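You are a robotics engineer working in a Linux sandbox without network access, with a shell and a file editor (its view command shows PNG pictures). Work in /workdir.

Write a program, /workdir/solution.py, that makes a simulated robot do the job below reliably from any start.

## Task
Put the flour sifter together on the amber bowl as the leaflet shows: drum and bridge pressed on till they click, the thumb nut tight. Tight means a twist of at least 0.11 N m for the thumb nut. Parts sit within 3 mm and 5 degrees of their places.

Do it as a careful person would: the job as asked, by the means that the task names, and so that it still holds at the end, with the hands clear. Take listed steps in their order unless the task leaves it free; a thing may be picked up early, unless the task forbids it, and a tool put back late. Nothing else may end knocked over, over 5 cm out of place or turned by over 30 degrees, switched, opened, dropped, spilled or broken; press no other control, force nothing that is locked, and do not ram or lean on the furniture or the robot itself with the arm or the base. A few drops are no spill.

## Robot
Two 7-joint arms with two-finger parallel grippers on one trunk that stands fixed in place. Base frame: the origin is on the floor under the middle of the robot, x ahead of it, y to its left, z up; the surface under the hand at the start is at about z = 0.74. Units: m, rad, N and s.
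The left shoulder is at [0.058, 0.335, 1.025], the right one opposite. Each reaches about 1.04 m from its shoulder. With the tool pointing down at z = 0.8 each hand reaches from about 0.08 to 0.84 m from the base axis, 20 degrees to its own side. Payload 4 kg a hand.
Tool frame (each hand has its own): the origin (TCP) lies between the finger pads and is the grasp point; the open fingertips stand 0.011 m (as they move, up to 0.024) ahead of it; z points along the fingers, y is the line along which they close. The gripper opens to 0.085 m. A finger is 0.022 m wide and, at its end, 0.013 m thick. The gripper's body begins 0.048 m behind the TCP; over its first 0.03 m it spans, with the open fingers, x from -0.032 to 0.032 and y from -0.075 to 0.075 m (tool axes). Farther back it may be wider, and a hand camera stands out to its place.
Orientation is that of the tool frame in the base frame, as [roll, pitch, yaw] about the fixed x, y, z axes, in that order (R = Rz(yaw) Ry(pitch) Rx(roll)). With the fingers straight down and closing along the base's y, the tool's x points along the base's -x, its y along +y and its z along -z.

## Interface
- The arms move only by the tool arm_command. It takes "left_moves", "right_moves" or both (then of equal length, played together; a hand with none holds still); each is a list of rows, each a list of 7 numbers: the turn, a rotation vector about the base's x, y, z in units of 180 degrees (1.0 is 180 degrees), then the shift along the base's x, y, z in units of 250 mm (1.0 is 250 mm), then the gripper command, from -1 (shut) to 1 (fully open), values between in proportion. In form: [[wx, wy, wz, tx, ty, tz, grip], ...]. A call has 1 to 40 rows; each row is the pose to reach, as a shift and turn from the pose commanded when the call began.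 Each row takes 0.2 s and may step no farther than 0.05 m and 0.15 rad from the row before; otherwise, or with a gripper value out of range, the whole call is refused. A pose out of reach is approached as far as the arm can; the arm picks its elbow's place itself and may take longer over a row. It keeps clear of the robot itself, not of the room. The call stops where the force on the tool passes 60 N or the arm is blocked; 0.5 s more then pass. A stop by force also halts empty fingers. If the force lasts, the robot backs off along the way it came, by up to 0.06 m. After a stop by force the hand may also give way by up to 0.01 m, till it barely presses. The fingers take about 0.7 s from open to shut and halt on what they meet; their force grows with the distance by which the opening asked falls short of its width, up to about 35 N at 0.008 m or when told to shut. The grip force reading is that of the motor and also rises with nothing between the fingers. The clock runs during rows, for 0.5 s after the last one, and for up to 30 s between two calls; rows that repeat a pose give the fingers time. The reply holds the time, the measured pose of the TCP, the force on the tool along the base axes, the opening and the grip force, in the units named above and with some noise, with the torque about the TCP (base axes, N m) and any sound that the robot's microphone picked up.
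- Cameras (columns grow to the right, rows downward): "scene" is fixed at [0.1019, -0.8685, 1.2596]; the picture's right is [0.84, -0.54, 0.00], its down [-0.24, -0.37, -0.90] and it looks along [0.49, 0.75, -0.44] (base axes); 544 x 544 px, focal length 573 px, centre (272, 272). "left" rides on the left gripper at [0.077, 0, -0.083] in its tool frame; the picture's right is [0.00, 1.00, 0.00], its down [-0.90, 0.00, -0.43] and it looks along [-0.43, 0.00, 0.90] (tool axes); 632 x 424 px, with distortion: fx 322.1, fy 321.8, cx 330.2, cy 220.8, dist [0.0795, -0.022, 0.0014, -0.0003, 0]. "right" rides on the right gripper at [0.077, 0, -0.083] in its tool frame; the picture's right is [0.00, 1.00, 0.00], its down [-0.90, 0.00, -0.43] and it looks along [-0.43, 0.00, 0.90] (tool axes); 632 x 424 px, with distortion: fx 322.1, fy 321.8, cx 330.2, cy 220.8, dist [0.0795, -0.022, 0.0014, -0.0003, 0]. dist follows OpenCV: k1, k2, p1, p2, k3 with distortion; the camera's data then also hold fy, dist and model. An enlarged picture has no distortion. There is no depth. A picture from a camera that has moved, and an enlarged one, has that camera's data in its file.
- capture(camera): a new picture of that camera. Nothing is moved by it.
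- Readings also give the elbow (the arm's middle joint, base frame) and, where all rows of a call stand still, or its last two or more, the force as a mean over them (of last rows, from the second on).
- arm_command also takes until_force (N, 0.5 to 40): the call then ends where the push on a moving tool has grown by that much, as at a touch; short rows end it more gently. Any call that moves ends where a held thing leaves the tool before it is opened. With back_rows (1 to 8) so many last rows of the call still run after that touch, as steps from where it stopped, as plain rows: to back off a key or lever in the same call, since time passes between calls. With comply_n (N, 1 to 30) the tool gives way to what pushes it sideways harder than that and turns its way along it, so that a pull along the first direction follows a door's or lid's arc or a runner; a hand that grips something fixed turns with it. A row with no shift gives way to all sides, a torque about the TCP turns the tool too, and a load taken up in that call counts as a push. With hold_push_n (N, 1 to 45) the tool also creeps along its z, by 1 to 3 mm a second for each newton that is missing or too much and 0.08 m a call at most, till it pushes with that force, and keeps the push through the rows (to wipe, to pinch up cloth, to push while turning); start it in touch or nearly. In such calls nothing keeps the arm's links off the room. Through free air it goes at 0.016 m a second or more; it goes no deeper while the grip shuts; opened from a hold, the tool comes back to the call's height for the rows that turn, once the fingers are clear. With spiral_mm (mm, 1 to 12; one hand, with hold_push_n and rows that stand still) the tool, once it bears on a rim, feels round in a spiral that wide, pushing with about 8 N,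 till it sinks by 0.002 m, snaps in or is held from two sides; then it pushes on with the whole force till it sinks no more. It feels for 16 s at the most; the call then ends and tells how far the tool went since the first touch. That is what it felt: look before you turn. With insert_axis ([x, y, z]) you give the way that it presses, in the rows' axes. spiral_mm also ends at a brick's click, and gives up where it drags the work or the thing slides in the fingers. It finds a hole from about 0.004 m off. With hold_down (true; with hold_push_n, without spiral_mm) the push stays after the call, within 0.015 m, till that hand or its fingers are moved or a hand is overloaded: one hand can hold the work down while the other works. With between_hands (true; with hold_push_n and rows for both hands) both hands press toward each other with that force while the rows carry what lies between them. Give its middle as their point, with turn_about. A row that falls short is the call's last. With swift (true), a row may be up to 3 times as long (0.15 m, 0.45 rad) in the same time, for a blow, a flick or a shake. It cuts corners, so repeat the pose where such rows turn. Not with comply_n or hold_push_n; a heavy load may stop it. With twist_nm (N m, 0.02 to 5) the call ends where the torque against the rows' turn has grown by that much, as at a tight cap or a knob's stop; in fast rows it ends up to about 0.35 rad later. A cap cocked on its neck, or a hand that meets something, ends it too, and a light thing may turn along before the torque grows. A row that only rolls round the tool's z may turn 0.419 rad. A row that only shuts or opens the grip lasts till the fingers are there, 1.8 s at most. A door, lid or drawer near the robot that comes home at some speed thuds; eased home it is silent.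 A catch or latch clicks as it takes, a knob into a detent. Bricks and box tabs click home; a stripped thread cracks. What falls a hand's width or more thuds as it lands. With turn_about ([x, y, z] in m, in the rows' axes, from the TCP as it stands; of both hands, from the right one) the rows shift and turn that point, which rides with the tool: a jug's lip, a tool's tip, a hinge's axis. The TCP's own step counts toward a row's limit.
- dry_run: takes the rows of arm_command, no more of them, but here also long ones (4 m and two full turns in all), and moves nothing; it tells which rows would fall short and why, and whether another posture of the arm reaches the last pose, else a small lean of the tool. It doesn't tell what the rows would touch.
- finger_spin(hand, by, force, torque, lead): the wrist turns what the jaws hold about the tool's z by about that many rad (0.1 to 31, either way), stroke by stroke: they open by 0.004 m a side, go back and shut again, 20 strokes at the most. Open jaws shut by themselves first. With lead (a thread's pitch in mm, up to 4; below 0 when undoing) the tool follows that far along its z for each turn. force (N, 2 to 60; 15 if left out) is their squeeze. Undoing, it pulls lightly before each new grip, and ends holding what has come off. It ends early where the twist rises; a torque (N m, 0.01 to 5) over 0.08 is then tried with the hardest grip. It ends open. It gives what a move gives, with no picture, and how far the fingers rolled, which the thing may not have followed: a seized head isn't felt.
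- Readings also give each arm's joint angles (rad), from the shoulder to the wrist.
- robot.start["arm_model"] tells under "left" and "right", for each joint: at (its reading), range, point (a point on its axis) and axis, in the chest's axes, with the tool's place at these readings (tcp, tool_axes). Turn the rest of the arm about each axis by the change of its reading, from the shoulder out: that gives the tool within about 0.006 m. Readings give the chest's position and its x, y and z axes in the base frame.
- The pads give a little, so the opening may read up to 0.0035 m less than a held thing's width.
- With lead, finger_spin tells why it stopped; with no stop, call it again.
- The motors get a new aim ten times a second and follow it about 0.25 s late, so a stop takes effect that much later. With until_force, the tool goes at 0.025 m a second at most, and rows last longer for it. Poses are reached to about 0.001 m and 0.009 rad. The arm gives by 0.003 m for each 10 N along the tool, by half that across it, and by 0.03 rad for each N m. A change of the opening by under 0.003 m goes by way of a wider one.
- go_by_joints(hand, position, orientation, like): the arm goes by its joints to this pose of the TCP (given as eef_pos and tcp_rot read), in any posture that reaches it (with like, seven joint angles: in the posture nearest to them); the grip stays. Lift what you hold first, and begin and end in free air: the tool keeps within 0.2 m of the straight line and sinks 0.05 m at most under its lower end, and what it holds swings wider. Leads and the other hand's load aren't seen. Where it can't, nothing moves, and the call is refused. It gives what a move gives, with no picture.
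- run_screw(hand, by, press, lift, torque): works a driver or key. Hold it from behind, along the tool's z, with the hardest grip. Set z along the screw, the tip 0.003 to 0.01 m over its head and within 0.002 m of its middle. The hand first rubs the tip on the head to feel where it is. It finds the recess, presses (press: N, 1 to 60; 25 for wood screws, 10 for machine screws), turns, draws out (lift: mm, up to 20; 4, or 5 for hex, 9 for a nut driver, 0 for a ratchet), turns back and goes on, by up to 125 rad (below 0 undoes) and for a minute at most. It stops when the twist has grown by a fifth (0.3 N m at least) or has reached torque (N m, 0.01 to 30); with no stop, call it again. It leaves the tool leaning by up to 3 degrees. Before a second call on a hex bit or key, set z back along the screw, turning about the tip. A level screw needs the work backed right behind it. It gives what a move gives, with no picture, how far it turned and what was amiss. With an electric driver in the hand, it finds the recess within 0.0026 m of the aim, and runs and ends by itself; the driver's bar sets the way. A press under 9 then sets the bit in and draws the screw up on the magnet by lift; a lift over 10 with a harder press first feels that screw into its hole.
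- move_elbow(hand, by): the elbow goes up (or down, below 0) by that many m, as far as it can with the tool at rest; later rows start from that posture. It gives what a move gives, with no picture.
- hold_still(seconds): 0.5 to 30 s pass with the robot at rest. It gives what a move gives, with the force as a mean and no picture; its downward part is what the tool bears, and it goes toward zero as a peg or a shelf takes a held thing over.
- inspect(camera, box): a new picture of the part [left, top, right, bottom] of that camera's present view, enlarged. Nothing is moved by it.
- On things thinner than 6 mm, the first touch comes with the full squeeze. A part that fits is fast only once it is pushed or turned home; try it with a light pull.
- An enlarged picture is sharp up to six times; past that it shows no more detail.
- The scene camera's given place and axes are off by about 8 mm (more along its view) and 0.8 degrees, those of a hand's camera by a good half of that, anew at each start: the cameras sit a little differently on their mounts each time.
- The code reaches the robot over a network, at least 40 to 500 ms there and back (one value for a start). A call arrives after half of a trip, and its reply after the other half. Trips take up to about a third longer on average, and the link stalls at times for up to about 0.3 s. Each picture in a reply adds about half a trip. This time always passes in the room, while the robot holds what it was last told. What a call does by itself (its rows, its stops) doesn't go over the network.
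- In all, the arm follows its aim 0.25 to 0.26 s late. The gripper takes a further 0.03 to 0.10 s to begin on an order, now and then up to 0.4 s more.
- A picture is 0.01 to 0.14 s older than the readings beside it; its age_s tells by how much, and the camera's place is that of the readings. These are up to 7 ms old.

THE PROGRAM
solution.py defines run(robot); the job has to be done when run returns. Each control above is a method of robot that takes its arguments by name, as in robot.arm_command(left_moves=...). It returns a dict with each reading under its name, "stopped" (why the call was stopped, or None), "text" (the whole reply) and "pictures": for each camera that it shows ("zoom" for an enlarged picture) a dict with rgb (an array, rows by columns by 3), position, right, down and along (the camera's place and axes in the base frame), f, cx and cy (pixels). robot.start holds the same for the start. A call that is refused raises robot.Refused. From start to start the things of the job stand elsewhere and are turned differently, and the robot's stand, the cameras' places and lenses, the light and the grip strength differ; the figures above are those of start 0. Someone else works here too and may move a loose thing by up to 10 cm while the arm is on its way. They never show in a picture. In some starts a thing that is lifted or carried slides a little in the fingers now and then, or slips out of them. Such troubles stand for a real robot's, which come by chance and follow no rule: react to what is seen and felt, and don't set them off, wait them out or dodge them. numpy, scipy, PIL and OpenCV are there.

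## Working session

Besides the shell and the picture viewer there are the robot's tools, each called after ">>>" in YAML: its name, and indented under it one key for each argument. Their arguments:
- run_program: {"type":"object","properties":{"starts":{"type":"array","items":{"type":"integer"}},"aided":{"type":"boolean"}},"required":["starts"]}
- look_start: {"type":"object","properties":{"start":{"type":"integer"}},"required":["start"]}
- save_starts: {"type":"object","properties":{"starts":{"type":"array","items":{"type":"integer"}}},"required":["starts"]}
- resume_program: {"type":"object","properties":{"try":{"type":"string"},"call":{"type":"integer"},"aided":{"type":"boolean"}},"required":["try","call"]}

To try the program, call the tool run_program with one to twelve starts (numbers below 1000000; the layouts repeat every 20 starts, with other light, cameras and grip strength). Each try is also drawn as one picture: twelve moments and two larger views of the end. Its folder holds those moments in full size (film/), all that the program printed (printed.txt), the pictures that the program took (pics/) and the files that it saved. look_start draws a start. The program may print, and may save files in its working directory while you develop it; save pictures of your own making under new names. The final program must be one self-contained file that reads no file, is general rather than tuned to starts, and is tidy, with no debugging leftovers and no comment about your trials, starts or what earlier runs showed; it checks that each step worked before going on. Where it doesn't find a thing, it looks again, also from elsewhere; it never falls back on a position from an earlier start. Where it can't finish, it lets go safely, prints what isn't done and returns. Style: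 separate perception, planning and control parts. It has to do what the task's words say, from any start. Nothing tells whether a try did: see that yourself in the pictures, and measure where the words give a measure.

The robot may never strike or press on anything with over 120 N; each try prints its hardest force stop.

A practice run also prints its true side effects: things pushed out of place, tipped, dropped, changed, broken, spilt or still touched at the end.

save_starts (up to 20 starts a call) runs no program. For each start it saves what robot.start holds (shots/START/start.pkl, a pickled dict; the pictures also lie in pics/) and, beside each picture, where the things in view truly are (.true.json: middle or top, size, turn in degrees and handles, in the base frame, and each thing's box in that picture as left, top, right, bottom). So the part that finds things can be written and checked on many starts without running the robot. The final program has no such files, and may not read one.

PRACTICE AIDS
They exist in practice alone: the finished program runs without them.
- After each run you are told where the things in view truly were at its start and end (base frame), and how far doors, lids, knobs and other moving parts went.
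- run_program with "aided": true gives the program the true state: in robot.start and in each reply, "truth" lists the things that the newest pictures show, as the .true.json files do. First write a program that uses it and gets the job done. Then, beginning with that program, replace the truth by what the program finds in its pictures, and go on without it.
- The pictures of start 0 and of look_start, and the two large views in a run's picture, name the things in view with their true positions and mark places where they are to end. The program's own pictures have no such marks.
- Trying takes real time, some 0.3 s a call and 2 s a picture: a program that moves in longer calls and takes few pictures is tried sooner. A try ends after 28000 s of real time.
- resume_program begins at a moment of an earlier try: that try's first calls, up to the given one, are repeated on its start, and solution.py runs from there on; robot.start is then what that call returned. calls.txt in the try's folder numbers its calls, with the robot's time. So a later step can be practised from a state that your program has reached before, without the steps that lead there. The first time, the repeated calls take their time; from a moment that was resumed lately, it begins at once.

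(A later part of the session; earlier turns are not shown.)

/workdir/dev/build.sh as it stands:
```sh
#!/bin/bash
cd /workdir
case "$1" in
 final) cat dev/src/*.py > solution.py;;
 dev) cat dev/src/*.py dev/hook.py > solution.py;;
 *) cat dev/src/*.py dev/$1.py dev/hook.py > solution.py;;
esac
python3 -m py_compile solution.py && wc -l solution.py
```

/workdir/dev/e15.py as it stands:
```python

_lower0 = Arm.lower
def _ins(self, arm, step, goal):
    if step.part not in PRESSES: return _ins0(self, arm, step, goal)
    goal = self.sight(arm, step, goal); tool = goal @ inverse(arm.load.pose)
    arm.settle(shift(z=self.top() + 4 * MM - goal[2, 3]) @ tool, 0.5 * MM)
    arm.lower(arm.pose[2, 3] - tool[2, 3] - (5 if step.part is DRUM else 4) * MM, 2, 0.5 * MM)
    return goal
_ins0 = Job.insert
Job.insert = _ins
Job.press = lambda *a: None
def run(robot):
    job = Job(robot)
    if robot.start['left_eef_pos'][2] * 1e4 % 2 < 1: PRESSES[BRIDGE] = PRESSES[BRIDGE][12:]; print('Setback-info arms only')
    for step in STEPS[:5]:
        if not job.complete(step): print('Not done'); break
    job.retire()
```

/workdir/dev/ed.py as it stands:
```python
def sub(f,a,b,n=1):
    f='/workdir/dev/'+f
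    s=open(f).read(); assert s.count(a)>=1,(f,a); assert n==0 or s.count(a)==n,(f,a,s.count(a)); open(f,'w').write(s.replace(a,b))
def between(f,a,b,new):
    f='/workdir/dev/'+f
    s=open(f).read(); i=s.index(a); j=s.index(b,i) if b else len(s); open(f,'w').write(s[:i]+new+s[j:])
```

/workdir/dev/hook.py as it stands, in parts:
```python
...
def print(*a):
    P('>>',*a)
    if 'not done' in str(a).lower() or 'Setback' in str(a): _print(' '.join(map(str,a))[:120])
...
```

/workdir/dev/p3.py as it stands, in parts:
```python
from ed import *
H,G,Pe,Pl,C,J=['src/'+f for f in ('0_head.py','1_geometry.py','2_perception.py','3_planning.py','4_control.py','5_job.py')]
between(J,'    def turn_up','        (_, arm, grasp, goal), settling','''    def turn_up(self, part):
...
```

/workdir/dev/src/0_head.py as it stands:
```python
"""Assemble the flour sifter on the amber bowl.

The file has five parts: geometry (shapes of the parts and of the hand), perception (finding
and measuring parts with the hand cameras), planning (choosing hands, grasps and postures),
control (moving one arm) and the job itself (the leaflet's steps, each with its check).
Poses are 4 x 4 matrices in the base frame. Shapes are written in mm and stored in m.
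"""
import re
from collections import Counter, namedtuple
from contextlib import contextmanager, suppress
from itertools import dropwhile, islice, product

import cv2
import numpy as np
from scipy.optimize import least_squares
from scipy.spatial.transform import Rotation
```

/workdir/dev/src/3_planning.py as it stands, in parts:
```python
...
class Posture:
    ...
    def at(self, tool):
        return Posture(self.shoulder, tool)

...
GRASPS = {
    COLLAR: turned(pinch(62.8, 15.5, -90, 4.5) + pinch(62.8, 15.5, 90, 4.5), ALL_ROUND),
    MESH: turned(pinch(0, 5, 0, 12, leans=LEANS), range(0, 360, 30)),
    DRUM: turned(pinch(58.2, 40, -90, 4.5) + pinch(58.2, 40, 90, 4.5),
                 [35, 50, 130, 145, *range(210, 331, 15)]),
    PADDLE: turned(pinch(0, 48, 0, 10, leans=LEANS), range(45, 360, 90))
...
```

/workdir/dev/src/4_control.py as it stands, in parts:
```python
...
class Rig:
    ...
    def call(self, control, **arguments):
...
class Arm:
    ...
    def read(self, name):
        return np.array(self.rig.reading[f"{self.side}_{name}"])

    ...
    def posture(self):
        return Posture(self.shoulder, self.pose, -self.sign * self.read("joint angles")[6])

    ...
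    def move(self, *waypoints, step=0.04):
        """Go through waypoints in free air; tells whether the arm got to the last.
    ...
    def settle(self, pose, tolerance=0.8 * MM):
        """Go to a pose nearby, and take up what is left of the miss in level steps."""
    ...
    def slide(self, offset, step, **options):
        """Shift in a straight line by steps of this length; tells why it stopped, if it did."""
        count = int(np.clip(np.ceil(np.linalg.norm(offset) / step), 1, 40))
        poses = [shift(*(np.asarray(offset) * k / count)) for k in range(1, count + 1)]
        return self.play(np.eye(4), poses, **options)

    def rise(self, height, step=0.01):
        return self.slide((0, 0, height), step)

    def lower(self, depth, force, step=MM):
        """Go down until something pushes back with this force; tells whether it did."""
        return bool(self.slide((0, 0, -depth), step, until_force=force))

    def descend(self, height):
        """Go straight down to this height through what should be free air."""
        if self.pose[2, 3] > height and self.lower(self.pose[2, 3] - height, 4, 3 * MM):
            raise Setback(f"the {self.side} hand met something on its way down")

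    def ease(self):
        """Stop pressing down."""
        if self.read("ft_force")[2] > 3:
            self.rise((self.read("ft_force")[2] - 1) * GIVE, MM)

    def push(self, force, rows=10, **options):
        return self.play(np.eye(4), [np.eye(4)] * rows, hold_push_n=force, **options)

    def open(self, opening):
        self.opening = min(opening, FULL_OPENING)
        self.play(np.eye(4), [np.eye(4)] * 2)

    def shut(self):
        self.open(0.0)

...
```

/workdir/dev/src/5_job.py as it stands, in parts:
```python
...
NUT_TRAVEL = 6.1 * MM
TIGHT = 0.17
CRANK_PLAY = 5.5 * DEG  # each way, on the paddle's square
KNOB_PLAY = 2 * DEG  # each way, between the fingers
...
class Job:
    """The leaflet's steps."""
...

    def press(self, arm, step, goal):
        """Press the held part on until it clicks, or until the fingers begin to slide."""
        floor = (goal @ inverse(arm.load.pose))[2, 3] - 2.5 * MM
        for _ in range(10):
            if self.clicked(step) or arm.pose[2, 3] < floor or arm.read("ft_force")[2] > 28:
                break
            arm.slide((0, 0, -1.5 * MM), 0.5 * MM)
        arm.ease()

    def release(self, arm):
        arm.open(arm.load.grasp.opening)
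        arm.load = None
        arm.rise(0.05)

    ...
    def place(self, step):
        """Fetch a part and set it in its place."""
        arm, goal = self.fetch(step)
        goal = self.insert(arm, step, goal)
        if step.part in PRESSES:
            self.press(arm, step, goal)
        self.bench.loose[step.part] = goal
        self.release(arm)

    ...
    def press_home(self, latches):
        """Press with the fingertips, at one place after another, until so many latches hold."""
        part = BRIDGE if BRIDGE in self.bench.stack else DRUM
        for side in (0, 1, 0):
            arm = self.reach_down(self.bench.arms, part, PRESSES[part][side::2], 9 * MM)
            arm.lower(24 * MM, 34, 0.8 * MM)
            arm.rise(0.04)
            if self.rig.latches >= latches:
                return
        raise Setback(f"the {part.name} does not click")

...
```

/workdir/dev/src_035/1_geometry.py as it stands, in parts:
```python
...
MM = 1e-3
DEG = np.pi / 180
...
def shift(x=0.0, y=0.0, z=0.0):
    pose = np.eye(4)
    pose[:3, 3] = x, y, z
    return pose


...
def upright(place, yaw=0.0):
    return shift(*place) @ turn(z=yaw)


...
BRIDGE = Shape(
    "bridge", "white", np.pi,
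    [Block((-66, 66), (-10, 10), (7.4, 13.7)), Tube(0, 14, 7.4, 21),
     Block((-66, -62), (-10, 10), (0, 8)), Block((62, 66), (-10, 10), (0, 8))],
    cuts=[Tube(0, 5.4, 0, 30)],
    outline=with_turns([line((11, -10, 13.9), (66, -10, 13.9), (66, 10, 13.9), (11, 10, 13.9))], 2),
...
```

>>> resume_program:
  try: "037_start520"
  call: 222
  aided: true

```text
start 520: the program ran to its end; ended at 460 s after 23 calls; force stops 0; side effects: sf bridge is still touched; picture: runs/039_start520/film.png
truly, at the start (base frame, m): amber bowl middle [0.548, -0.069, 0.77], turned -65.0 degrees; sifter collar middle [0.407, 0.228, 0.757], turned -94.0 degrees; mesh disc middle [0.572, 0.183, 0.754], turned -91.0 degrees; sifter paddle middle [0.588, -0.373, 0.79], turned 3.0 degrees; sifter crank middle [0.617, -0.516, 0.762], turned 179.0 degrees; sifter drum middle [0.441, -0.406, 0.775], turned -170.0 degrees; sifter bridge middle [0.542, 0.385, 0.755], turned 43.0 degrees; thumb nut middle [0.474, -0.235, 0.747], turned 153.0 degrees; drum tray middle [0.51, -0.395, 0.746], turned -90.0 degrees; mesh tray middle [0.494, 0.224, 0.746], turned -91.0 degrees; sifter leaflet middle [0.792, -0.09, 0.873], turned -90.0 degrees
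truly, at the end (base frame, m): amber bowl middle [0.549, -0.069, 0.77], turned -65.0 degrees; sifter collar middle [0.549, -0.068, 0.803], turned -95.0 degrees; mesh disc middle [0.549, -0.067, 0.813], turned -90.0 degrees; sifter paddle middle [0.549, -0.067, 0.853], turned -1.0 degrees; sifter crank middle [0.617, -0.516, 0.762], turned 179.0 degrees; sifter drum middle [0.549, -0.087, 0.837], turned -180.0 degrees; sifter bridge middle [0.549, -0.068, 0.865], turned 0.0 degrees; thumb nut middle [0.474, -0.235, 0.747], turned 153.0 degrees; sifter leaflet middle [0.792, -0.09, 0.873], turned -90.0 degrees; mesh tray middle [0.494, 0.224, 0.746], turned -91.0 degrees; drum tray middle [0.51, -0.395, 0.746], turned -90.0 degrees
Setback-info ['heard: snap']
Setback-info start [('bowl', 0.74, 0), ('coll', 0.79, 0), ('drum', 0.806, 0), ('brid', 0.854, 0)]
Setback-info up 8 f-1.7 [('bowl', 0.74, 0), ('coll', 0.797, 0), ('drum', 0.813, 0), ('brid', 0.861, 0)]
Setback-info down [('bowl', 0.74, 0), ('coll', 0.79, 0), ('drum', 0.806, 0), ('brid', 0.854, 0)]
Setback-info up 8 f-2.2 [('bowl', 0.74, 0), ('coll', 0.796, 0), ('drum', 0.812, 0), ('brid', 0.86, 0)]
Setback-info down [('bowl', 0.74, 0), ('coll', 0.79, 0), ('drum', 0.806, 0), ('brid', 0.854, 0)]
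Setback-info 0
```

>>> resume_program:
  try: "035_start512"
  call: 431
  aided: true

```text
start 512: the program ran to its end; ended at 801 s after 14 calls; force stops 0; side effects: sf crank is still touched; picture: runs/040_start512/film.png
truly, at the start (base frame, m): amber bowl middle [0.365, -0.001, 0.77], turned 96.0 degrees; sifter collar middle [0.56, 0.028, 0.753], turned -91.0 degrees; mesh disc middle [0.399, 0.192, 0.754], turned 57.0 degrees; sifter paddle middle [0.35, -0.142, 0.786], turned -99.0 degrees; sifter crank middle [0.522, -0.105, 0.758], turned 104.0 degrees; sifter drum middle [0.347, -0.319, 0.775], turned 104.0 degrees; sifter bridge middle [0.6, 0.242, 0.756], turned -175.0 degrees; thumb nut middle [0.602, -0.552, 0.747], turned 180.0 degrees; mesh tray middle [0.46, 0.265, 0.746], turned -90.0 degrees; drum tray middle [0.46, -0.345, 0.746], turned -90.0 degrees; sifter leaflet middle [0.742, -0.04, 0.873], turned -90.0 degrees
truly, at the end (base frame, m): amber bowl middle [0.365, -0.001, 0.77], turned 96.0 degrees; sifter collar middle [0.365, -0.002, 0.803], turned -90.0 degrees; mesh disc middle [0.364, -0.002, 0.813], turned 57.0 degrees; sifter paddle middle [0.365, -0.002, 0.853], turned -90.0 degrees; sifter crank middle [0.364, 0.027, 0.888], turned 98.0 degrees; sifter drum middle [0.366, -0.021, 0.837], turned -179.0 degrees; sifter bridge middle [0.365, -0.002, 0.865], turned -179.0 degrees; thumb nut middle [0.55, -0.372, 0.757], turned -7.0 degrees; mesh tray middle [0.46, 0.265, 0.746], turned -90.0 degrees; sifter leaflet middle [0.749, -0.039, 0.873], turned -89.0 degrees; drum tray middle [0.46, -0.345, 0.746], turned -90.0 degrees
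Setback-info []
Setback-info start [('bowl', 0.74, 0), ('coll', 0.79, 0), ('drum', 0.806, 0), ('brid', 0.854, 0)]
CRASH Setback('the right hand met something on its way down')
```

```bash
cd /workdir; cat > dev/e16.py <<'E'

def run(robot):
    job = Job(robot); b = job.bench; arm = b.arms[1]; arm.opening = .014
    def tell(tag):
        job.rig.call('capture', camera='scene')
        print('Setback-info', tag, [(n[:4], t['foot_top_z'][0], t['tilt']) for n, t in _truth.items() if n in ('bowl', 'collar', 'drum', 'bridge')], job.rig.latches)
    arm.rise(.004)
    for k in range(14):
        f = min(30 + 3 * k, 45)
        arm.lower(.01, 5); arm.push(f, 10)
        d = np.array([np.cos(k * 2.), np.sin(k * 2.), 0]) * (k * .3 * MM)
        arm.slide(d, MM); arm.slide(-d, MM)
        if k > 5: arm.slide((0, 0, -4 * MM), 2 * MM)
        F = arm.read('ft_force'); arm.rise(.02)
        if job.rig.latches: break
    print('Setback-info', k, F, job.rig.latches)
    arm.rise(.03); tell('start')
    t = _truth['bridge']; pose = upright((*t['centre'][:2], t['foot_top_z'][0]), t['yaw'] * DEG)
    tool = min((pose @ g.tool for g in GRASPS[BRIDGE] if g.penalty == 0), key=lambda t: abs(arm.posture.at(t).roll))
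    arm.move(shift(z=.08) @ tool); arm.open(.046); arm.settle(shift(z=.04) @ tool); arm.descend(tool[2, 3]); arm.shut()
    for up in (8, 15):
        arm.slide((0, 0, up * MM), MM); job.rig.call('hold_still', seconds=3); tell(f'up {up} f{arm.read("ft_force")[2]}')
        arm.lower(up * MM + 3 * MM, 3); arm.lower(3 * MM, 20); arm.ease(); tell('down')
E
dev/build.sh e16
```

```text
1880 solution.py
```

>>> resume_program:
  try: "037_start520"
  call: 222
  aided: true

```text
start 520: the program ran to its end; ended at 469 s after 29 calls; force stops 0; side effects: sf bridge is still touched; picture: runs/041_start520/film.png
truly, at the start (base frame, m): amber bowl middle [0.548, -0.069, 0.77], turned -65.0 degrees; sifter collar middle [0.407, 0.228, 0.757], turned -94.0 degrees; mesh disc middle [0.572, 0.183, 0.754], turned -91.0 degrees; sifter paddle middle [0.588, -0.373, 0.79], turned 3.0 degrees; sifter crank middle [0.617, -0.516, 0.762], turned 179.0 degrees; sifter drum middle [0.441, -0.406, 0.775], turned -170.0 degrees; sifter bridge middle [0.542, 0.385, 0.755], turned 43.0 degrees; thumb nut middle [0.474, -0.235, 0.747], turned 153.0 degrees; drum tray middle [0.51, -0.395, 0.746], turned -90.0 degrees; mesh tray middle [0.494, 0.224, 0.746], turned -91.0 degrees; sifter leaflet middle [0.792, -0.09, 0.873], turned -90.0 degrees
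truly, at the end (base frame, m): amber bowl middle [0.549, -0.069, 0.77], turned -65.0 degrees; sifter collar middle [0.55, -0.068, 0.804], turned -95.0 degrees; mesh disc middle [0.55, -0.068, 0.814], turned -90.0 degrees; sifter paddle middle [0.55, -0.068, 0.853], turned -1.0 degrees; sifter crank middle [0.617, -0.516, 0.762], turned 179.0 degrees; sifter drum middle [0.551, -0.087, 0.845], turned 180.0 degrees; sifter bridge middle [0.551, -0.068, 0.873], turned 0.0 degrees; thumb nut middle [0.474, -0.235, 0.747], turned 153.0 degrees; sifter leaflet middle [0.792, -0.09, 0.873], turned -90.0 degrees; mesh tray middle [0.494, 0.224, 0.746], turned -91.0 degrees; drum tray middle [0.51, -0.395, 0.746], turned -90.0 degrees
Setback-info 0 [-6.7 -3.2 29.3] -1
Setback-info start [('bowl', 0.74, 0), ('coll', 0.79, 0), ('drum', 0.806, 0), ('brid', 0.854, 0)] -1
Setback-info up 8 f-1.2 [('bowl', 0.74, 0), ('coll', 0.79, 0), ('drum', 0.814, 0), ('brid', 0.862, 0)] -1
Setback-info down [('bowl', 0.74, 0), ('coll', 0.79, 0), ('drum', 0.806, 0), ('brid', 0.854, 0)] -1
Setback-info up 15 f-1.7 [('bowl', 0.74, 0), ('coll', 0.79, 0), ('drum', 0.819, 0), ('brid', 0.867, 0)] -1
Setback-info down [('bowl', 0.74, 0), ('coll', 0.79, 0), ('drum', 0.813, 1), ('brid', 0.861, 1)] -1
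```

```bash
cd /workdir; python3 - <<'E'
import glob,re
for part in (0,1):
  out=[]
  for d in sorted(glob.glob('runs/0[23][0-9]_*')):
    if int(d[5:8])<24 or int(d[5:8])>36: continue
    try: L=[l for l in open(d+'/out.txt') if l.startswith('  c')]
    except: continue
    k=[i for i,l in enumerate(L) if 'heard: snap' in l]
    if len(k)>part:
        i=k[part]; f=[float(re.search(r' f\[.*?, .*?, (.*?)\]',l)[1]) for l in L[i-2:i+2]]
        out.append(('L' if 'until_force' in L[i] else 'p')+str(round(max(f))))
  print(' '.join(out))
E
cat > dev/e16.py <<'E'

def run(robot):
    job = Job(robot); b = job.bench; arm = b.arms[1]; arm.opening = .014
    def tell(tag):
        job.rig.call('capture', camera='scene')
        print('Setback-info', tag, [(n[:4], t['foot_top_z'][0], t['tilt']) for n, t in _truth.items() if n in ('collar', 'drum', 'bridge')], job.rig.latches)
    arm.rise(.004)
    for k in range(14):
        f = min(20 + 3 * k, 45)
        arm.lower(.01, 5); arm.push(f, 10)
        F = arm.read('ft_force'); arm.rise(.02)
        if job.rig.latches: break
    print('Setback-info', f, F, job.rig.latches)
    arm.rise(.03); tell('start')
    t = _truth['bridge']; pose = upright((*t['centre'][:2], t['foot_top_z'][0]), t['yaw'] * DEG)
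    tool = min((pose @ g.tool for g in GRASPS[BRIDGE] if g.penalty == 0), key=lambda t: abs(arm.posture.at(t).roll))
    arm.move(shift(z=.08) @ tool); arm.open(.046); arm.settle(shift(z=.04) @ tool); arm.descend(tool[2, 3]); arm.shut()
    for up in (0, 4, 8, 12):
        if up: arm.slide((0, 0, up * MM), MM); job.rig.call('hold_still', seconds=3); tell(f'up {up} f{arm.read("ft_force")[2]}')
        arm.lower(up * MM + 3 * MM, 3)
        for _ in range(10):
            if job.rig.latches >= 0 or arm.read('ft_force')[2] > 22: break
            arm.slide((0, 0, -MM), .5 * MM)
        F = arm.read('ft_force')[2]; arm.ease(); tell(f'down {F}')
        if job.rig.latches >= 0: break
    arm.slide((0, 0, 6 * MM), MM); tell('pull')
E
dev/build.sh e16
```

```text
L0 L0 p5 p4 L0 L0 p2 L0 L1 L0 L2 p6 L0 L2 L0 L1 L0 L0 L0 p4 L1 p4 L1 L1 p5 L0 L0 L0 L0 p4 L0 p5 L0 p2 L0 L0 L1 L1 L-1 L1 L0 L0 L0 L0 L1 L0 L0 L0 L0 p5 L0 L0 p2 L1 L0 L0 p7 L0 p2
L0 L1 L0 L1 L1 L0 L0 L0 L1 L0 L1 L0 L0 L0 L0 L1 L0 L1 L0 p5 L1 L0 L0 L0 L1 L1 L0 L0 L0 L1 L0 L0 L0 L0 L0 L0 L0 L0 L0 L0 L1 L0 L2 L0 L0 L1 L1 L1 L1 L0 L1 L0 L1 L1 L1 L1 L0 L0
1883 solution.py
```

>>> resume_program:
  try: "037_start520"
  call: 222
  aided: true

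```text
start 520: the program ran to its end; ended at 542 s after 82 calls; force stops 0; side effects: sf bridge is still touched; picture: runs/042_start520/film.png
truly, at the start (base frame, m): amber bowl middle [0.548, -0.069, 0.77], turned -65.0 degrees; sifter collar middle [0.407, 0.228, 0.757], turned -94.0 degrees; mesh disc middle [0.572, 0.183, 0.754], turned -91.0 degrees; sifter paddle middle [0.588, -0.373, 0.79], turned 3.0 degrees; sifter crank middle [0.617, -0.516, 0.762], turned 179.0 degrees; sifter drum middle [0.441, -0.406, 0.775], turned -170.0 degrees; sifter bridge middle [0.542, 0.385, 0.755], turned 43.0 degrees; thumb nut middle [0.474, -0.235, 0.747], turned 153.0 degrees; drum tray middle [0.51, -0.395, 0.746], turned -90.0 degrees; mesh tray middle [0.494, 0.224, 0.746], turned -91.0 degrees; sifter leaflet middle [0.792, -0.09, 0.873], turned -90.0 degrees
truly, at the end (base frame, m): amber bowl middle [0.55, -0.068, 0.77], turned -65.0 degrees; sifter collar middle [0.551, -0.068, 0.803], turned -95.0 degrees; mesh disc middle [0.551, -0.067, 0.813], turned -91.0 degrees; sifter paddle middle [0.551, -0.068, 0.853], turned -1.0 degrees; sifter crank middle [0.617, -0.516, 0.762], turned 179.0 degrees; sifter drum middle [0.551, -0.087, 0.839], turned 180.0 degrees; sifter bridge middle [0.551, -0.068, 0.867], turned 0.0 degrees; thumb nut middle [0.474, -0.235, 0.747], turned 153.0 degrees; sifter leaflet middle [0.792, -0.09, 0.873], turned -90.0 degrees; mesh tray middle [0.494, 0.224, 0.746], turned -91.0 degrees; drum tray middle [0.51, -0.395, 0.746], turned -90.0 degrees
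Setback-info 26 [-5.4 -3.  25.6] -1
Setback-info start [('coll', 0.79, 0), ('drum', 0.806, 0), ('brid', 0.854, 0)] -1
Setback-info down 17.1 [('coll', 0.79, 0), ('drum', 0.806, 0), ('brid', 0.854, 0)] -1
Setback-info up 4 f2.5 [('coll', 0.79, 0), ('drum', 0.806, 0), ('brid', 0.854, 0)] -1
Setback-info down 17.0 [('coll', 0.79, 0), ('drum', 0.806, 0), ('brid', 0.854, 0)] -1
Setback-info up 8 f-1.2 [('coll', 0.79, 0), ('drum', 0.808, 0), ('brid', 0.856, 0)] -1
Setback-info down 15.6 [('coll', 0.79, 0), ('drum', 0.806, 0), ('brid', 0.854, 0)] -1
Setback-info up 12 f-0.8 [('coll', 0.79, 0), ('drum', 0.813, 0), ('brid', 0.861, 0)] -1
Setback-info down 15.6 [('coll', 0.79, 0), ('drum', 0.806, 0), ('brid', 0.854, 0)] -1
Setback-info pull [('coll', 0.79, 0), ('drum', 0.807, 0), ('brid', 0.855, 0)] -1
```

```bash
cd /workdir/dev; cat > p4.py <<'E'
from ed import *
H,G,Pe,Pl,C,J=['src/'+f for f in ('0_head.py','1_geometry.py','2_perception.py','3_planning.py','4_control.py','5_job.py')]
between(J,'    def press(self','    def release','''    def press(self, arm, latches):
        """Press down by small steps until so many latches hold, but never hard."""
        for _ in range(8):
            if self.rig.latches >= latches or arm.read("ft_force")[2] > FIRM:
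                break
            arm.slide((0, 0, -1.2 * MM), 0.6 * MM)
        arm.ease()

''')
sub(J,'            self.press(arm, step, goal)\n','            self.press(arm, step.latches)\n')
sub(J,'''            arm.lower(24 * MM, 34, 0.8 * MM)
''','''            arm.lower(14 * MM, 3)
            self.press(arm, latches)
''')
sub(J,'TIGHT = 0.17\n','TIGHT = 0.17  # N m\nFIRM = 15  # N; enough for a latch to take, too little to force one open again\n')
sub('e15.py','Job.press = lambda *a: None','_pr0 = Job.press\nJob.press = lambda s, a, l: None if a.load else _pr0(s, a, l)')
E
python3 p4.py; cd ..; dev/build.sh e15
```

```text
1876 solution.py
```

>>> run_program:
  starts: [520,526,527]
  aided: true

```text
start 520: the program ran to its end; ended at 436 s after 237 calls; force stops 0; side effects: none; picture: runs/043_start520/film.png
truly, at the start (base frame, m): amber bowl middle [0.548, -0.069, 0.77], turned -65.0 degrees; sifter collar middle [0.407, 0.228, 0.757], turned -94.0 degrees; mesh disc middle [0.572, 0.183, 0.754], turned -91.0 degrees; sifter paddle middle [0.588, -0.373, 0.79], turned 3.0 degrees; sifter crank middle [0.617, -0.516, 0.762], turned 179.0 degrees; sifter drum middle [0.441, -0.406, 0.775], turned -170.0 degrees; sifter bridge middle [0.542, 0.385, 0.755], turned 43.0 degrees; thumb nut middle [0.474, -0.235, 0.747], turned 153.0 degrees; drum tray middle [0.51, -0.395, 0.746], turned -90.0 degrees; mesh tray middle [0.494, 0.224, 0.746], turned -91.0 degrees; sifter leaflet middle [0.792, -0.09, 0.873], turned -90.0 degrees
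truly, at the end (base frame, m): amber bowl middle [0.548, -0.069, 0.77], turned -65.0 degrees; sifter collar middle [0.548, -0.068, 0.803], turned -95.0 degrees; mesh disc middle [0.549, -0.068, 0.813], turned -91.0 degrees; sifter paddle middle [0.549, -0.068, 0.853], turned -2.0 degrees; sifter crank middle [0.617, -0.516, 0.762], turned 179.0 degrees; sifter drum middle [0.547, -0.087, 0.837], turned 178.0 degrees; sifter bridge middle [0.548, -0.068, 0.865], turned -2.0 degrees; thumb nut middle [0.474, -0.235, 0.747], turned 153.0 degrees; drum tray middle [0.51, -0.395, 0.746], turned -90.0 degrees; mesh tray middle [0.494, 0.224, 0.746], turned -91.0 degrees

start 526: the program ran to its end; ended at 440 s after 253 calls; force stops 0; side effects: none; picture: runs/043_start526/film.png
truly, at the start (base frame, m): amber bowl middle [0.643, 0.015, 0.77], turned -55.0 degrees; sifter collar middle [0.469, 0.224, 0.757], turned -91.0 degrees; mesh disc middle [0.648, 0.245, 0.754], turned 76.0 degrees; sifter paddle middle [0.657, -0.284, 0.79], turned 102.0 degrees; sifter crank middle [0.665, -0.461, 0.762], turned 145.0 degrees; sifter drum middle [0.462, -0.301, 0.775], turned -47.0 degrees; sifter bridge middle [0.612, 0.383, 0.757], turned 143.0 degrees; thumb nut middle [0.639, -0.521, 0.747], turned -15.0 degrees; drum tray middle [0.549, -0.362, 0.746], turned -92.0 degrees; mesh tray middle [0.547, 0.262, 0.746], turned -91.0 degrees; sifter leaflet middle [0.849, -0.029, 0.873], turned -90.0 degrees
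truly, at the end (base frame, m): amber bowl middle [0.643, 0.015, 0.77], turned -55.0 degrees; sifter collar middle [0.642, 0.015, 0.803], turned -105.0 degrees; mesh disc middle [0.642, 0.015, 0.813], turned 75.0 degrees; sifter paddle middle [0.642, 0.015, 0.853], turned 90.0 degrees; sifter crank middle [0.665, -0.461, 0.762], turned 145.0 degrees; sifter drum middle [0.642, -0.004, 0.837], turned -180.0 degrees; sifter bridge middle [0.642, 0.015, 0.865], turned -180.0 degrees; thumb nut middle [0.639, -0.521, 0.747], turned -15.0 degrees; drum tray middle [0.549, -0.362, 0.746], turned -92.0 degrees; mesh tray middle [0.547, 0.262, 0.746], turned -91.0 degrees
Setback-info arms only

start 527: the program ran to its end; ended at 472 s after 303 calls; force stops 0; side effects: none; picture: runs/043_start527/film.png
truly, at the start (base frame, m): amber bowl middle [0.512, 0.109, 0.77], turned -27.0 degrees; sifter collar middle [0.425, 0.422, 0.757], turned -9.0 degrees; mesh disc middle [0.573, 0.368, 0.754], turned -92.0 degrees; sifter paddle middle [0.6, -0.172, 0.79], turned -67.0 degrees; sifter crank middle [0.531, -0.334, 0.762], turned 162.0 degrees; sifter drum middle [0.42, -0.192, 0.775], turned 176.0 degrees; sifter bridge middle [0.446, 0.552, 0.757], turned -31.0 degrees; thumb nut middle [0.456, -0.026, 0.747], turned 94.0 degrees; drum tray middle [0.496, -0.223, 0.746], turned -94.0 degrees; mesh tray middle [0.496, 0.41, 0.746], turned -92.0 degrees; sifter leaflet middle [0.796, 0.119, 0.873], turned -89.0 degrees
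truly, at the end (base frame, m): amber bowl middle [0.512, 0.109, 0.77], turned -27.0 degrees; sifter collar middle [0.512, 0.108, 0.803], turned -9.0 degrees; mesh disc middle [0.512, 0.109, 0.813], turned -92.0 degrees; sifter paddle middle [0.512, 0.108, 0.853], turned -90.0 degrees; sifter crank middle [0.531, -0.334, 0.762], turned 162.0 degrees; sifter drum middle [0.512, 0.127, 0.837], turned 0.0 degrees; sifter bridge middle [0.512, 0.108, 0.865], turned 0.0 degrees; thumb nut middle [0.456, -0.026, 0.747], turned 94.0 degrees; mesh tray middle [0.496, 0.41, 0.746], turned -92.0 degrees; drum tray middle [0.496, -0.223, 0.746], turned -94.0 degrees
Setback-info arms only
Setback: the right arm was stopped on its way: stopped in row 7 (right hand): the held thing left the tool; the commande
```

```bash
cd /workdir; python3 dev/sm.py '043*' | cut -c1-300; grep -h -B2 "heard" runs/043*/out.txt | grep -o " f\[.*\] w\|heard.*" | tr '\n' ' '
```

```text
520 |coll-l |mesh-l |drum-r s0.7/8.7/0.3 |drum-r* |padd-r |brid-l s0.7/3.9/0.2 |brid-r11.9*
526 [Setback-info arms only] |coll-l |mesh-l i0.4/8.3/0.7 |drum-r s0.5/5.8/0.4 |drum-r* |padd-r |brid-l i1.0/-1.2/6.1 |brid-l35.6*
527 [Setback-info arms only]~ |coll-l |mesh-l s1.4/8.7/0.4 |drum-r [the right arm was stopped on its way: stopped in row 7 (right hand): the held thi] |drum-r s1.6/7.8/0.3 |drum-l* |padd-r |brid-l s0.7/2.8/0.2 |brid-l34.8*
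 f[0.8, -0.8, -0.3] w  f[0.7, 0.2, -0.1] w  f[0.0, -0.8, 1.8] w heard: snap / stopped in row 13 (right hand): the force on the tool changed by as much as was asked; the commanded pose now lies on the row's line, as far along as the tool got  f[0.1, 0.2, 0.3] w  f[0.1, 0.1, 0.2] w  f[-0.2, 1.4, 1.2] w heard: snap / stopped in row 9 (right hand): the force on the tool changed by as much as was asked; the commanded pose now lies on the row's line, as far along as the tool got  f[-0.1, -0.6, -0.4] w  f[-0.3, 0.5, -0.2] w  f[-0.1, 0.3, 1.6] w heard: snap / stopped in row 13 (right hand): the force on the tool changed by as much as was asked; the commanded pose now lies on the row's line, as far along as the tool got  f[0.2, -0.1, -0.5] w  f[0.4, 0.0, 0.0] w  f[0.2, 0.7, 0.6] w heard: snap / stopped in row 12 (left hand): the force on the tool changed by as much as was asked; the commanded pose now lies on the row's line, as far along as the tool got  f[-0.1, -0.1, -0.1] w  f[0.4, -0.3, 0.2] w  f[-0.1, -0.1, 0.7] w heard: snap / stopped in row 12 (left hand): the force on the tool changed by as much as was asked; the commanded pose now lies on the row's line, as far along as the tool got  f[-0.6, -0.3, 1.3] w  f[1.1, 0.0, -0.1] w  f[-0.1, -0.1, 0.5] w heard: snap / stopped in row 11 (left hand): the force on the tool changed by as much as was asked; the commanded pose now lies on the row's line, as far along as the tool got 
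```

```bash
cd /workdir; dev/build.sh dev
```

```text
1858 solution.py
```

>>> run_program:
  starts: [600,601,602,603,604,605,606,607,608,609,610,611]
  aided: true

```text
start 600: the program ran to its end; ended at 696 s after 302 calls; force stops 0; side effects: none; picture: runs/044_start600/film.png
truly, at the start (base frame, m): amber bowl middle [0.548, -0.069, 0.77], turned -65.0 degrees; sifter collar middle [0.407, 0.228, 0.757], turned -94.0 degrees; mesh disc middle [0.572, 0.183, 0.754], turned -91.0 degrees; sifter paddle middle [0.588, -0.373, 0.79], turned 3.0 degrees; sifter crank middle [0.617, -0.516, 0.762], turned 179.0 degrees; sifter drum middle [0.441, -0.406, 0.775], turned -170.0 degrees; sifter bridge middle [0.542, 0.385, 0.755], turned 43.0 degrees; thumb nut middle [0.474, -0.235, 0.747], turned 153.0 degrees; mesh tray middle [0.494, 0.224, 0.746], turned -91.0 degrees; drum tray middle [0.51, -0.395, 0.746], turned -90.0 degrees; sifter leaflet middle [0.792, -0.09, 0.873], turned -90.0 degrees
truly, at the end (base frame, m): amber bowl middle [0.546, -0.069, 0.77], turned -67.0 degrees; sifter collar middle [0.546, -0.068, 0.803], turned -97.0 degrees; mesh disc middle [0.546, -0.069, 0.813], turned -92.0 degrees; sifter paddle middle [0.546, -0.068, 0.853], turned -2.0 degrees; sifter crank middle [0.548, -0.041, 0.894], turned 87.0 degrees; sifter drum middle [0.545, -0.087, 0.837], turned 178.0 degrees; sifter bridge middle [0.546, -0.068, 0.865], turned -2.0 degrees; thumb nut middle [0.546, -0.067, 0.895], turned 151.0 degrees; drum tray middle [0.51, -0.395, 0.746], turned -90.0 degrees; mesh tray middle [0.494, 0.224, 0.746], turned -91.0 degrees

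start 601: the program ran to its end; ended at 815 s after 339 calls; force stops 0; side effects: none; picture: runs/044_start601/film.png
truly, at the start (base frame, m): amber bowl middle [0.511, 0.041, 0.77], turned 173.0 degrees; sifter collar middle [0.355, 0.295, 0.757], turned -179.0 degrees; mesh disc middle [0.54, 0.247, 0.754], turned 30.0 degrees; sifter paddle middle [0.545, -0.245, 0.79], turned -45.0 degrees; sifter crank middle [0.352, -0.079, 0.758], turned -21.0 degrees; sifter drum middle [0.382, -0.269, 0.775], turned -180.0 degrees; sifter bridge middle [0.575, 0.373, 0.756], turned -178.0 degrees; thumb nut middle [0.449, -0.4, 0.751], turned -89.0 degrees; sifter leaflet middle [0.742, 0.01, 0.873], turned -90.0 degrees; drum tray middle [0.46, -0.295, 0.746], turned -90.0 degrees; mesh tray middle [0.46, 0.315, 0.746], turned -90.0 degrees
truly, at the end (base frame, m): amber bowl middle [0.512, 0.041, 0.77], turned 173.0 degrees; sifter collar middle [0.513, 0.041, 0.803], turned -180.0 degrees; mesh disc middle [0.513, 0.042, 0.813], turned 33.0 degrees; sifter paddle middle [0.513, 0.041, 0.853], turned -88.0 degrees; sifter crank middle [0.513, 0.014, 0.894], turned -88.0 degrees; sifter drum middle [0.512, 0.06, 0.837], turned 1.0 degrees; sifter bridge middle [0.513, 0.041, 0.865], turned -179.0 degrees; thumb nut middle [0.512, 0.04, 0.895], turned -88.0 degrees; mesh tray middle [0.46, 0.315, 0.746], turned -90.0 degrees; drum tray middle [0.46, -0.295, 0.746], turned -90.0 degrees

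start 602: the program ran to its end; ended at 818 s after 360 calls; force stops 0; side effects: none; picture: runs/044_start602/film.png
truly, at the start (base frame, m): amber bowl middle [0.429, -0.078, 0.77], turned 112.0 degrees; sifter collar middle [0.376, 0.181, 0.757], turned -89.0 degrees; mesh disc middle [0.54, 0.2, 0.754], turned 17.0 degrees; sifter paddle middle [0.527, -0.312, 0.79], turned 57.0 degrees; sifter crank middle [0.4, -0.345, 0.762], turned 140.0 degrees; sifter drum middle [0.337, -0.459, 0.775], turned 87.0 degrees; sifter bridge middle [0.536, 0.306, 0.755], turned -176.0 degrees; thumb nut middle [0.602, -0.507, 0.751], turned -96.0 degrees; mesh tray middle [0.454, 0.222, 0.746], turned -89.0 degrees; sifter leaflet middle [0.747, -0.04, 0.873], turned -89.0 degrees; drum tray middle [0.46, -0.395, 0.746], turned -90.0 degrees
truly, at the end (base frame, m): amber bowl middle [0.428, -0.078, 0.77], turned 111.0 degrees; sifter collar middle [0.427, -0.077, 0.803], turned -91.0 degrees; mesh disc middle [0.426, -0.078, 0.813], turned 16.0 degrees; sifter paddle middle [0.427, -0.077, 0.853], turned 90.0 degrees; sifter crank middle [0.427, -0.05, 0.894], turned 90.0 degrees; sifter drum middle [0.426, -0.096, 0.837], turned 178.0 degrees; sifter bridge middle [0.427, -0.077, 0.865], turned 178.0 degrees; thumb nut middle [0.427, -0.076, 0.895], turned -95.0 degrees; drum tray middle [0.46, -0.395, 0.746], turned -90.0 degrees; mesh tray middle [0.454, 0.222, 0.746], turned -89.0 degrees
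Setback: the bridge is not where it was.

start 603: the program ran to its end; ended at 816 s after 326 calls; force stops 0; side effects: none; picture: runs/044_start603/film.png
truly, at the start (base frame, m): amber bowl middle [0.611, -0.11, 0.77], turned 34.0 degrees; sifter collar middle [0.472, 0.174, 0.757], turned -90.0 degrees; mesh disc middle [0.619, 0.207, 0.754], turned -176.0 degrees; sifter paddle middle [0.628, -0.392, 0.79], turned -173.0 degrees; sifter crank middle [0.628, -0.477, 0.762], turned 3.0 degrees; sifter drum middle [0.417, -0.34, 0.775], turned 76.0 degrees; sifter bridge middle [0.474, 0.32, 0.756], turned 44.0 degrees; thumb nut middle [0.453, -0.485, 0.751], turned 59.0 degrees; mesh tray middle [0.549, 0.215, 0.746], turned -90.0 degrees; drum tray middle [0.544, -0.4, 0.746], turned -87.0 degrees; sifter leaflet middle [0.847, -0.094, 0.873], turned -91.0 degrees
truly, at the end (base frame, m): amber bowl middle [0.609, -0.111, 0.77], turned 32.0 degrees; sifter collar middle [0.609, -0.11, 0.803], turned -91.0 degrees; mesh disc middle [0.609, -0.111, 0.813], turned -179.0 degrees; sifter paddle middle [0.609, -0.11, 0.853], turned 178.0 degrees; sifter crank middle [0.61, -0.083, 0.894], turned 88.0 degrees; sifter drum middle [0.608, -0.129, 0.837], turned 178.0 degrees; sifter bridge middle [0.609, -0.11, 0.865], turned -2.0 degrees; thumb nut middle [0.609, -0.109, 0.895], turned 57.0 degrees; drum tray middle [0.544, -0.4, 0.746], turned -87.0 degrees

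start 604: the program ran to its end; ended at 701 s after 322 calls; force stops 0; side effects: none; picture: runs/044_start604/film.png
truly, at the start (base frame, m): amber bowl middle [0.41, 0.038, 0.77], turned -141.0 degrees; sifter collar middle [0.394, 0.272, 0.757], turned 9.0 degrees; mesh disc middle [0.572, 0.243, 0.754], turned 104.0 degrees; sifter paddle middle [0.572, -0.231, 0.79], turned -26.0 degrees; sifter crank middle [0.601, -0.452, 0.758], turned 149.0 degrees; sifter drum middle [0.415, -0.194, 0.775], turned -180.0 degrees; sifter bridge middle [0.437, 0.447, 0.757], turned 143.0 degrees; thumb nut middle [0.419, -0.302, 0.751], turned 17.0 degrees; mesh tray middle [0.494, 0.302, 0.746], turned -91.0 degrees; drum tray middle [0.493, -0.219, 0.746], turned -90.0 degrees; sifter leaflet middle [0.794, 0.009, 0.873], turned -90.0 degrees
truly, at the end (base frame, m): amber bowl middle [0.412, 0.038, 0.77], turned -141.0 degrees; sifter collar middle [0.413, 0.038, 0.803], turned 8.0 degrees; mesh disc middle [0.413, 0.038, 0.813], turned 104.0 degrees; sifter paddle middle [0.413, 0.037, 0.853], turned -1.0 degrees; sifter crank middle [0.412, 0.011, 0.894], turned -91.0 degrees; sifter drum middle [0.413, 0.057, 0.837], turned -2.0 degrees; sifter bridge middle [0.413, 0.038, 0.865], turned 178.0 degrees; thumb nut middle [0.413, 0.037, 0.895], turned 15.0 degrees; mesh tray middle [0.494, 0.302, 0.746], turned -91.0 degrees; drum tray middle [0.493, -0.219, 0.746], turned -90.0 degrees

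start 605: the program ran to its end; ended at 818 s after 379 calls; force stops 0; side effects: none; picture: runs/044_start605/film.png
truly, at the start (base frame, m): amber bowl middle [0.467, -0.011, 0.77], turned 177.0 degrees; sifter collar middle [0.346, 0.218, 0.757], turned -141.0 degrees; mesh disc middle [0.531, 0.228, 0.754], turned -87.0 degrees; sifter paddle middle [0.523, -0.302, 0.79], turned 22.0 degrees; sifter crank middle [0.339, -0.415, 0.762], turned 12.0 degrees; sifter drum middle [0.375, -0.306, 0.775], turned 179.0 degrees; sifter bridge middle [0.436, 0.406, 0.757], turned -22.0 degrees; thumb nut middle [0.298, -0.14, 0.747], turned -141.0 degrees; mesh tray middle [0.451, 0.264, 0.746], turned -87.0 degrees; drum tray middle [0.452, -0.333, 0.746], turned -91.0 degrees; sifter leaflet middle [0.744, -0.034, 0.873], turned -89.0 degrees
truly, at the end (base frame, m): amber bowl middle [0.466, -0.011, 0.77], turned 176.0 degrees; sifter collar middle [0.465, -0.011, 0.803], turned -140.0 degrees; mesh disc middle [0.465, -0.012, 0.813], turned -87.0 degrees; sifter paddle middle [0.465, -0.011, 0.853], turned 5.0 degrees; sifter crank middle [0.464, 0.016, 0.894], turned 94.0 degrees; sifter drum middle [0.466, -0.03, 0.837], turned -176.0 degrees; sifter bridge middle [0.465, -0.011, 0.865], turned 4.0 degrees; thumb nut middle [0.465, -0.01, 0.895], turned -137.0 degrees; drum tray middle [0.452, -0.333, 0.746], turned -91.0 degrees; mesh tray middle [0.451, 0.264, 0.746], turned -87.0 degrees
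Setback: the paddle is not where it was.

start 606: the program ran to its end; ended at 753 s after 327 calls; force stops 0; side effects: none; picture: runs/044_start606/film.png
truly, at the start (base frame, m): amber bowl middle [0.643, 0.015, 0.77], turned -55.0 degrees; sifter collar middle [0.469, 0.223, 0.757], turned -91.0 degrees; mesh disc middle [0.648, 0.245, 0.754], turned 76.0 degrees; sifter paddle middle [0.657, -0.284, 0.79], turned 102.0 degrees; sifter crank middle [0.665, -0.461, 0.762], turned 145.0 degrees; sifter drum middle [0.462, -0.301, 0.775], turned -47.0 degrees; sifter bridge middle [0.612, 0.383, 0.757], turned 143.0 degrees; thumb nut middle [0.638, -0.521, 0.747], turned -15.0 degrees; mesh tray middle [0.547, 0.262, 0.746], turned -91.0 degrees; drum tray middle [0.549, -0.362, 0.746], turned -92.0 degrees
truly, at the end (base frame, m): amber bowl middle [0.643, 0.015, 0.77], turned -55.0 degrees; sifter collar middle [0.642, 0.015, 0.803], turned -107.0 degrees; mesh disc middle [0.642, 0.015, 0.813], turned 74.0 degrees; sifter paddle middle [0.642, 0.015, 0.853], turned 89.0 degrees; sifter crank middle [0.643, 0.042, 0.894], turned 88.0 degrees; sifter drum middle [0.641, -0.004, 0.837], turned 178.0 degrees; sifter bridge middle [0.642, 0.015, 0.865], turned 178.0 degrees; thumb nut middle [0.642, 0.016, 0.895], turned -13.0 degrees; drum tray middle [0.549, -0.362, 0.746], turned -92.0 degrees; mesh tray middle [0.547, 0.262, 0.746], turned -91.0 degrees

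start 607: the program ran to its end; ended at 773 s after 317 calls; force stops 0; side effects: none; picture: runs/044_start607/film.png
truly, at the start (base frame, m): amber bowl middle [0.512, 0.109, 0.77], turned -27.0 degrees; sifter collar middle [0.425, 0.422, 0.757], turned -9.0 degrees; mesh disc middle [0.573, 0.368, 0.754], turned -92.0 degrees; sifter paddle middle [0.6, -0.172, 0.79], turned -67.0 degrees; sifter crank middle [0.531, -0.334, 0.762], turned 162.0 degrees; sifter drum middle [0.42, -0.192, 0.775], turned 176.0 degrees; sifter bridge middle [0.446, 0.552, 0.757], turned -31.0 degrees; thumb nut middle [0.456, -0.026, 0.747], turned 94.0 degrees; mesh tray middle [0.496, 0.41, 0.746], turned -92.0 degrees; drum tray middle [0.496, -0.223, 0.746], turned -94.0 degrees
truly, at the end (base frame, m): amber bowl middle [0.512, 0.109, 0.77], turned -27.0 degrees; sifter collar middle [0.513, 0.108, 0.803], turned -9.0 degrees; mesh disc middle [0.513, 0.109, 0.813], turned -89.0 degrees; sifter paddle middle [0.513, 0.108, 0.853], turned -90.0 degrees; sifter crank middle [0.513, 0.081, 0.894], turned -88.0 degrees; sifter drum middle [0.513, 0.127, 0.837], turned 0.0 degrees; sifter bridge middle [0.513, 0.108, 0.865], turned 0.0 degrees; thumb nut middle [0.513, 0.107, 0.895], turned 93.0 degrees; mesh tray middle [0.496, 0.41, 0.746], turned -92.0 degrees; drum tray middle [0.496, -0.223, 0.746], turned -94.0 degrees

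start 608: the program ran to its end; ended at 746 s after 325 calls; force stops 0; side effects: none; picture: runs/044_start608/film.png
truly, at the start (base frame, m): amber bowl middle [0.388, 0.148, 0.77], turned 76.0 degrees; sifter collar middle [0.38, 0.377, 0.757], turned -89.0 degrees; mesh disc middle [0.547, 0.405, 0.754], turned 6.0 degrees; sifter paddle middle [0.565, 0.029, 0.786], turned -172.0 degrees; sifter crank middle [0.526, -0.298, 0.762], turned 161.0 degrees; sifter drum middle [0.319, -0.193, 0.775], turned 82.0 degrees; sifter bridge middle [0.367, 0.537, 0.757], turned 86.0 degrees; thumb nut middle [0.386, -0.297, 0.751], turned -31.0 degrees; drum tray middle [0.442, -0.201, 0.746], turned -90.0 degrees; mesh tray middle [0.457, 0.418, 0.746], turned -89.0 degrees; sifter leaflet middle [0.742, 0.11, 0.873], turned -90.0 degrees
truly, at the end (base frame, m): amber bowl middle [0.389, 0.149, 0.77], turned 76.0 degrees; sifter collar middle [0.39, 0.149, 0.803], turned -90.0 degrees; mesh disc middle [0.391, 0.149, 0.813], turned 8.0 degrees; sifter paddle middle [0.39, 0.148, 0.853], turned -179.0 degrees; sifter crank middle [0.389, 0.122, 0.894], turned -91.0 degrees; sifter drum middle [0.39, 0.168, 0.837], turned -1.0 degrees; sifter bridge middle [0.39, 0.149, 0.865], turned 179.0 degrees; thumb nut middle [0.39, 0.148, 0.895], turned -30.0 degrees; mesh tray middle [0.457, 0.418, 0.746], turned -89.0 degrees; drum tray middle [0.442, -0.201, 0.746], turned -90.0 degrees

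start 609: the program ran to its end; ended at 753 s after 324 calls; force stops 0; side effects: none; picture: runs/044_start609/film.png
truly, at the start (base frame, m): amber bowl middle [0.454, 0.103, 0.77], turned 140.0 degrees; sifter collar middle [0.296, 0.351, 0.757], turned 45.0 degrees; mesh disc middle [0.479, 0.45, 0.754], turned 11.0 degrees; sifter paddle middle [0.464, -0.18, 0.79], turned 89.0 degrees; sifter crank middle [0.483, -0.28, 0.762], turned 3.0 degrees; sifter drum middle [0.301, -0.242, 0.775], turned 17.0 degrees; sifter bridge middle [0.327, 0.508, 0.755], turned 11.0 degrees; thumb nut middle [0.307, 0.053, 0.747], turned 57.0 degrees; mesh tray middle [0.408, 0.433, 0.746], turned -90.0 degrees; drum tray middle [0.399, -0.204, 0.746], turned -87.0 degrees; sifter leaflet middle [0.693, 0.134, 0.873], turned -89.0 degrees
truly, at the end (base frame, m): amber bowl middle [0.454, 0.103, 0.77], turned 141.0 degrees; sifter collar middle [0.454, 0.103, 0.803], turned 44.0 degrees; mesh disc middle [0.455, 0.103, 0.813], turned 11.0 degrees; sifter paddle middle [0.455, 0.102, 0.853], turned 89.0 degrees; sifter crank middle [0.454, 0.075, 0.894], turned -91.0 degrees; sifter drum middle [0.455, 0.122, 0.837], turned -1.0 degrees; sifter bridge middle [0.454, 0.103, 0.865], turned -1.0 degrees; thumb nut middle [0.454, 0.102, 0.895], turned 56.0 degrees; mesh tray middle [0.408, 0.433, 0.746], turned -90.0 degrees; drum tray middle [0.399, -0.204, 0.746], turned -87.0 degrees

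start 610: the program ran to its end; ended at 833 s after 357 calls; force stops 0; side effects: none; picture: runs/044_start610/film.png
truly, at the start (base frame, m): amber bowl middle [0.36, 0.087, 0.77], turned 59.0 degrees; sifter collar middle [0.28, 0.438, 0.757], turned -88.0 degrees; mesh disc middle [0.479, 0.422, 0.754], turned 134.0 degrees; sifter paddle middle [0.457, -0.184, 0.79], turned 87.0 degrees; sifter crank middle [0.346, -0.367, 0.758], turned 167.0 degrees; sifter drum middle [0.33, -0.159, 0.775], turned 179.0 degrees; sifter bridge middle [0.483, 0.214, 0.751], turned 176.0 degrees; thumb nut middle [0.501, -0.377, 0.747], turned -18.0 degrees; drum tray middle [0.407, -0.187, 0.746], turned -91.0 degrees; mesh tray middle [0.389, 0.419, 0.746], turned -91.0 degrees; sifter leaflet middle [0.695, 0.092, 0.873], turned -91.0 degrees
truly, at the end (base frame, m): amber bowl middle [0.36, 0.087, 0.77], turned 58.0 degrees; sifter collar middle [0.362, 0.086, 0.803], turned -88.0 degrees; mesh disc middle [0.362, 0.087, 0.813], turned 139.0 degrees; sifter paddle middle [0.362, 0.086, 0.853], turned 92.0 degrees; sifter crank middle [0.362, 0.059, 0.894], turned -88.0 degrees; sifter drum middle [0.361, 0.105, 0.837], turned 1.0 degrees; sifter bridge middle [0.362, 0.086, 0.865], turned -179.0 degrees; thumb nut middle [0.361, 0.085, 0.895], turned -8.0 degrees; mesh tray middle [0.389, 0.419, 0.746], turned -91.0 degrees

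start 611: the program ran to its end; ended at 775 s after 360 calls; force stops 0; side effects: none; picture: runs/044_start611/film.png
truly, at the start (base frame, m): amber bowl middle [0.577, -0.086, 0.77], turned 143.0 degrees; sifter collar middle [0.439, 0.273, 0.757], turned 74.0 degrees; mesh disc middle [0.636, 0.182, 0.754], turned 95.0 degrees; sifter paddle middle [0.643, -0.337, 0.79], turned -89.0 degrees; sifter crank middle [0.621, -0.524, 0.762], turned 178.0 degrees; sifter drum middle [0.48, -0.415, 0.775], turned 8.0 degrees; sifter bridge middle [0.627, 0.344, 0.755], turned -17.0 degrees; thumb nut middle [0.625, -0.439, 0.751], turned -86.0 degrees; drum tray middle [0.542, -0.395, 0.746], turned -92.0 degrees; mesh tray middle [0.544, 0.24, 0.746], turned -91.0 degrees
truly, at the end (base frame, m): amber bowl middle [0.576, -0.086, 0.77], turned 143.0 degrees; sifter collar middle [0.575, -0.085, 0.803], turned 74.0 degrees; mesh disc middle [0.576, -0.086, 0.813], turned 95.0 degrees; sifter paddle middle [0.576, -0.085, 0.853], turned -88.0 degrees; sifter crank middle [0.575, -0.058, 0.894], turned 92.0 degrees; sifter drum middle [0.575, -0.104, 0.837], turned -180.0 degrees; sifter bridge middle [0.575, -0.085, 0.865], turned 1.0 degrees; thumb nut middle [0.576, -0.084, 0.895], turned -83.0 degrees; drum tray middle [0.542, -0.395, 0.746], turned -92.0 degrees; mesh tray middle [0.544, 0.24, 0.746], turned -91.0 degrees
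Setback: the paddle is not where it was.
```

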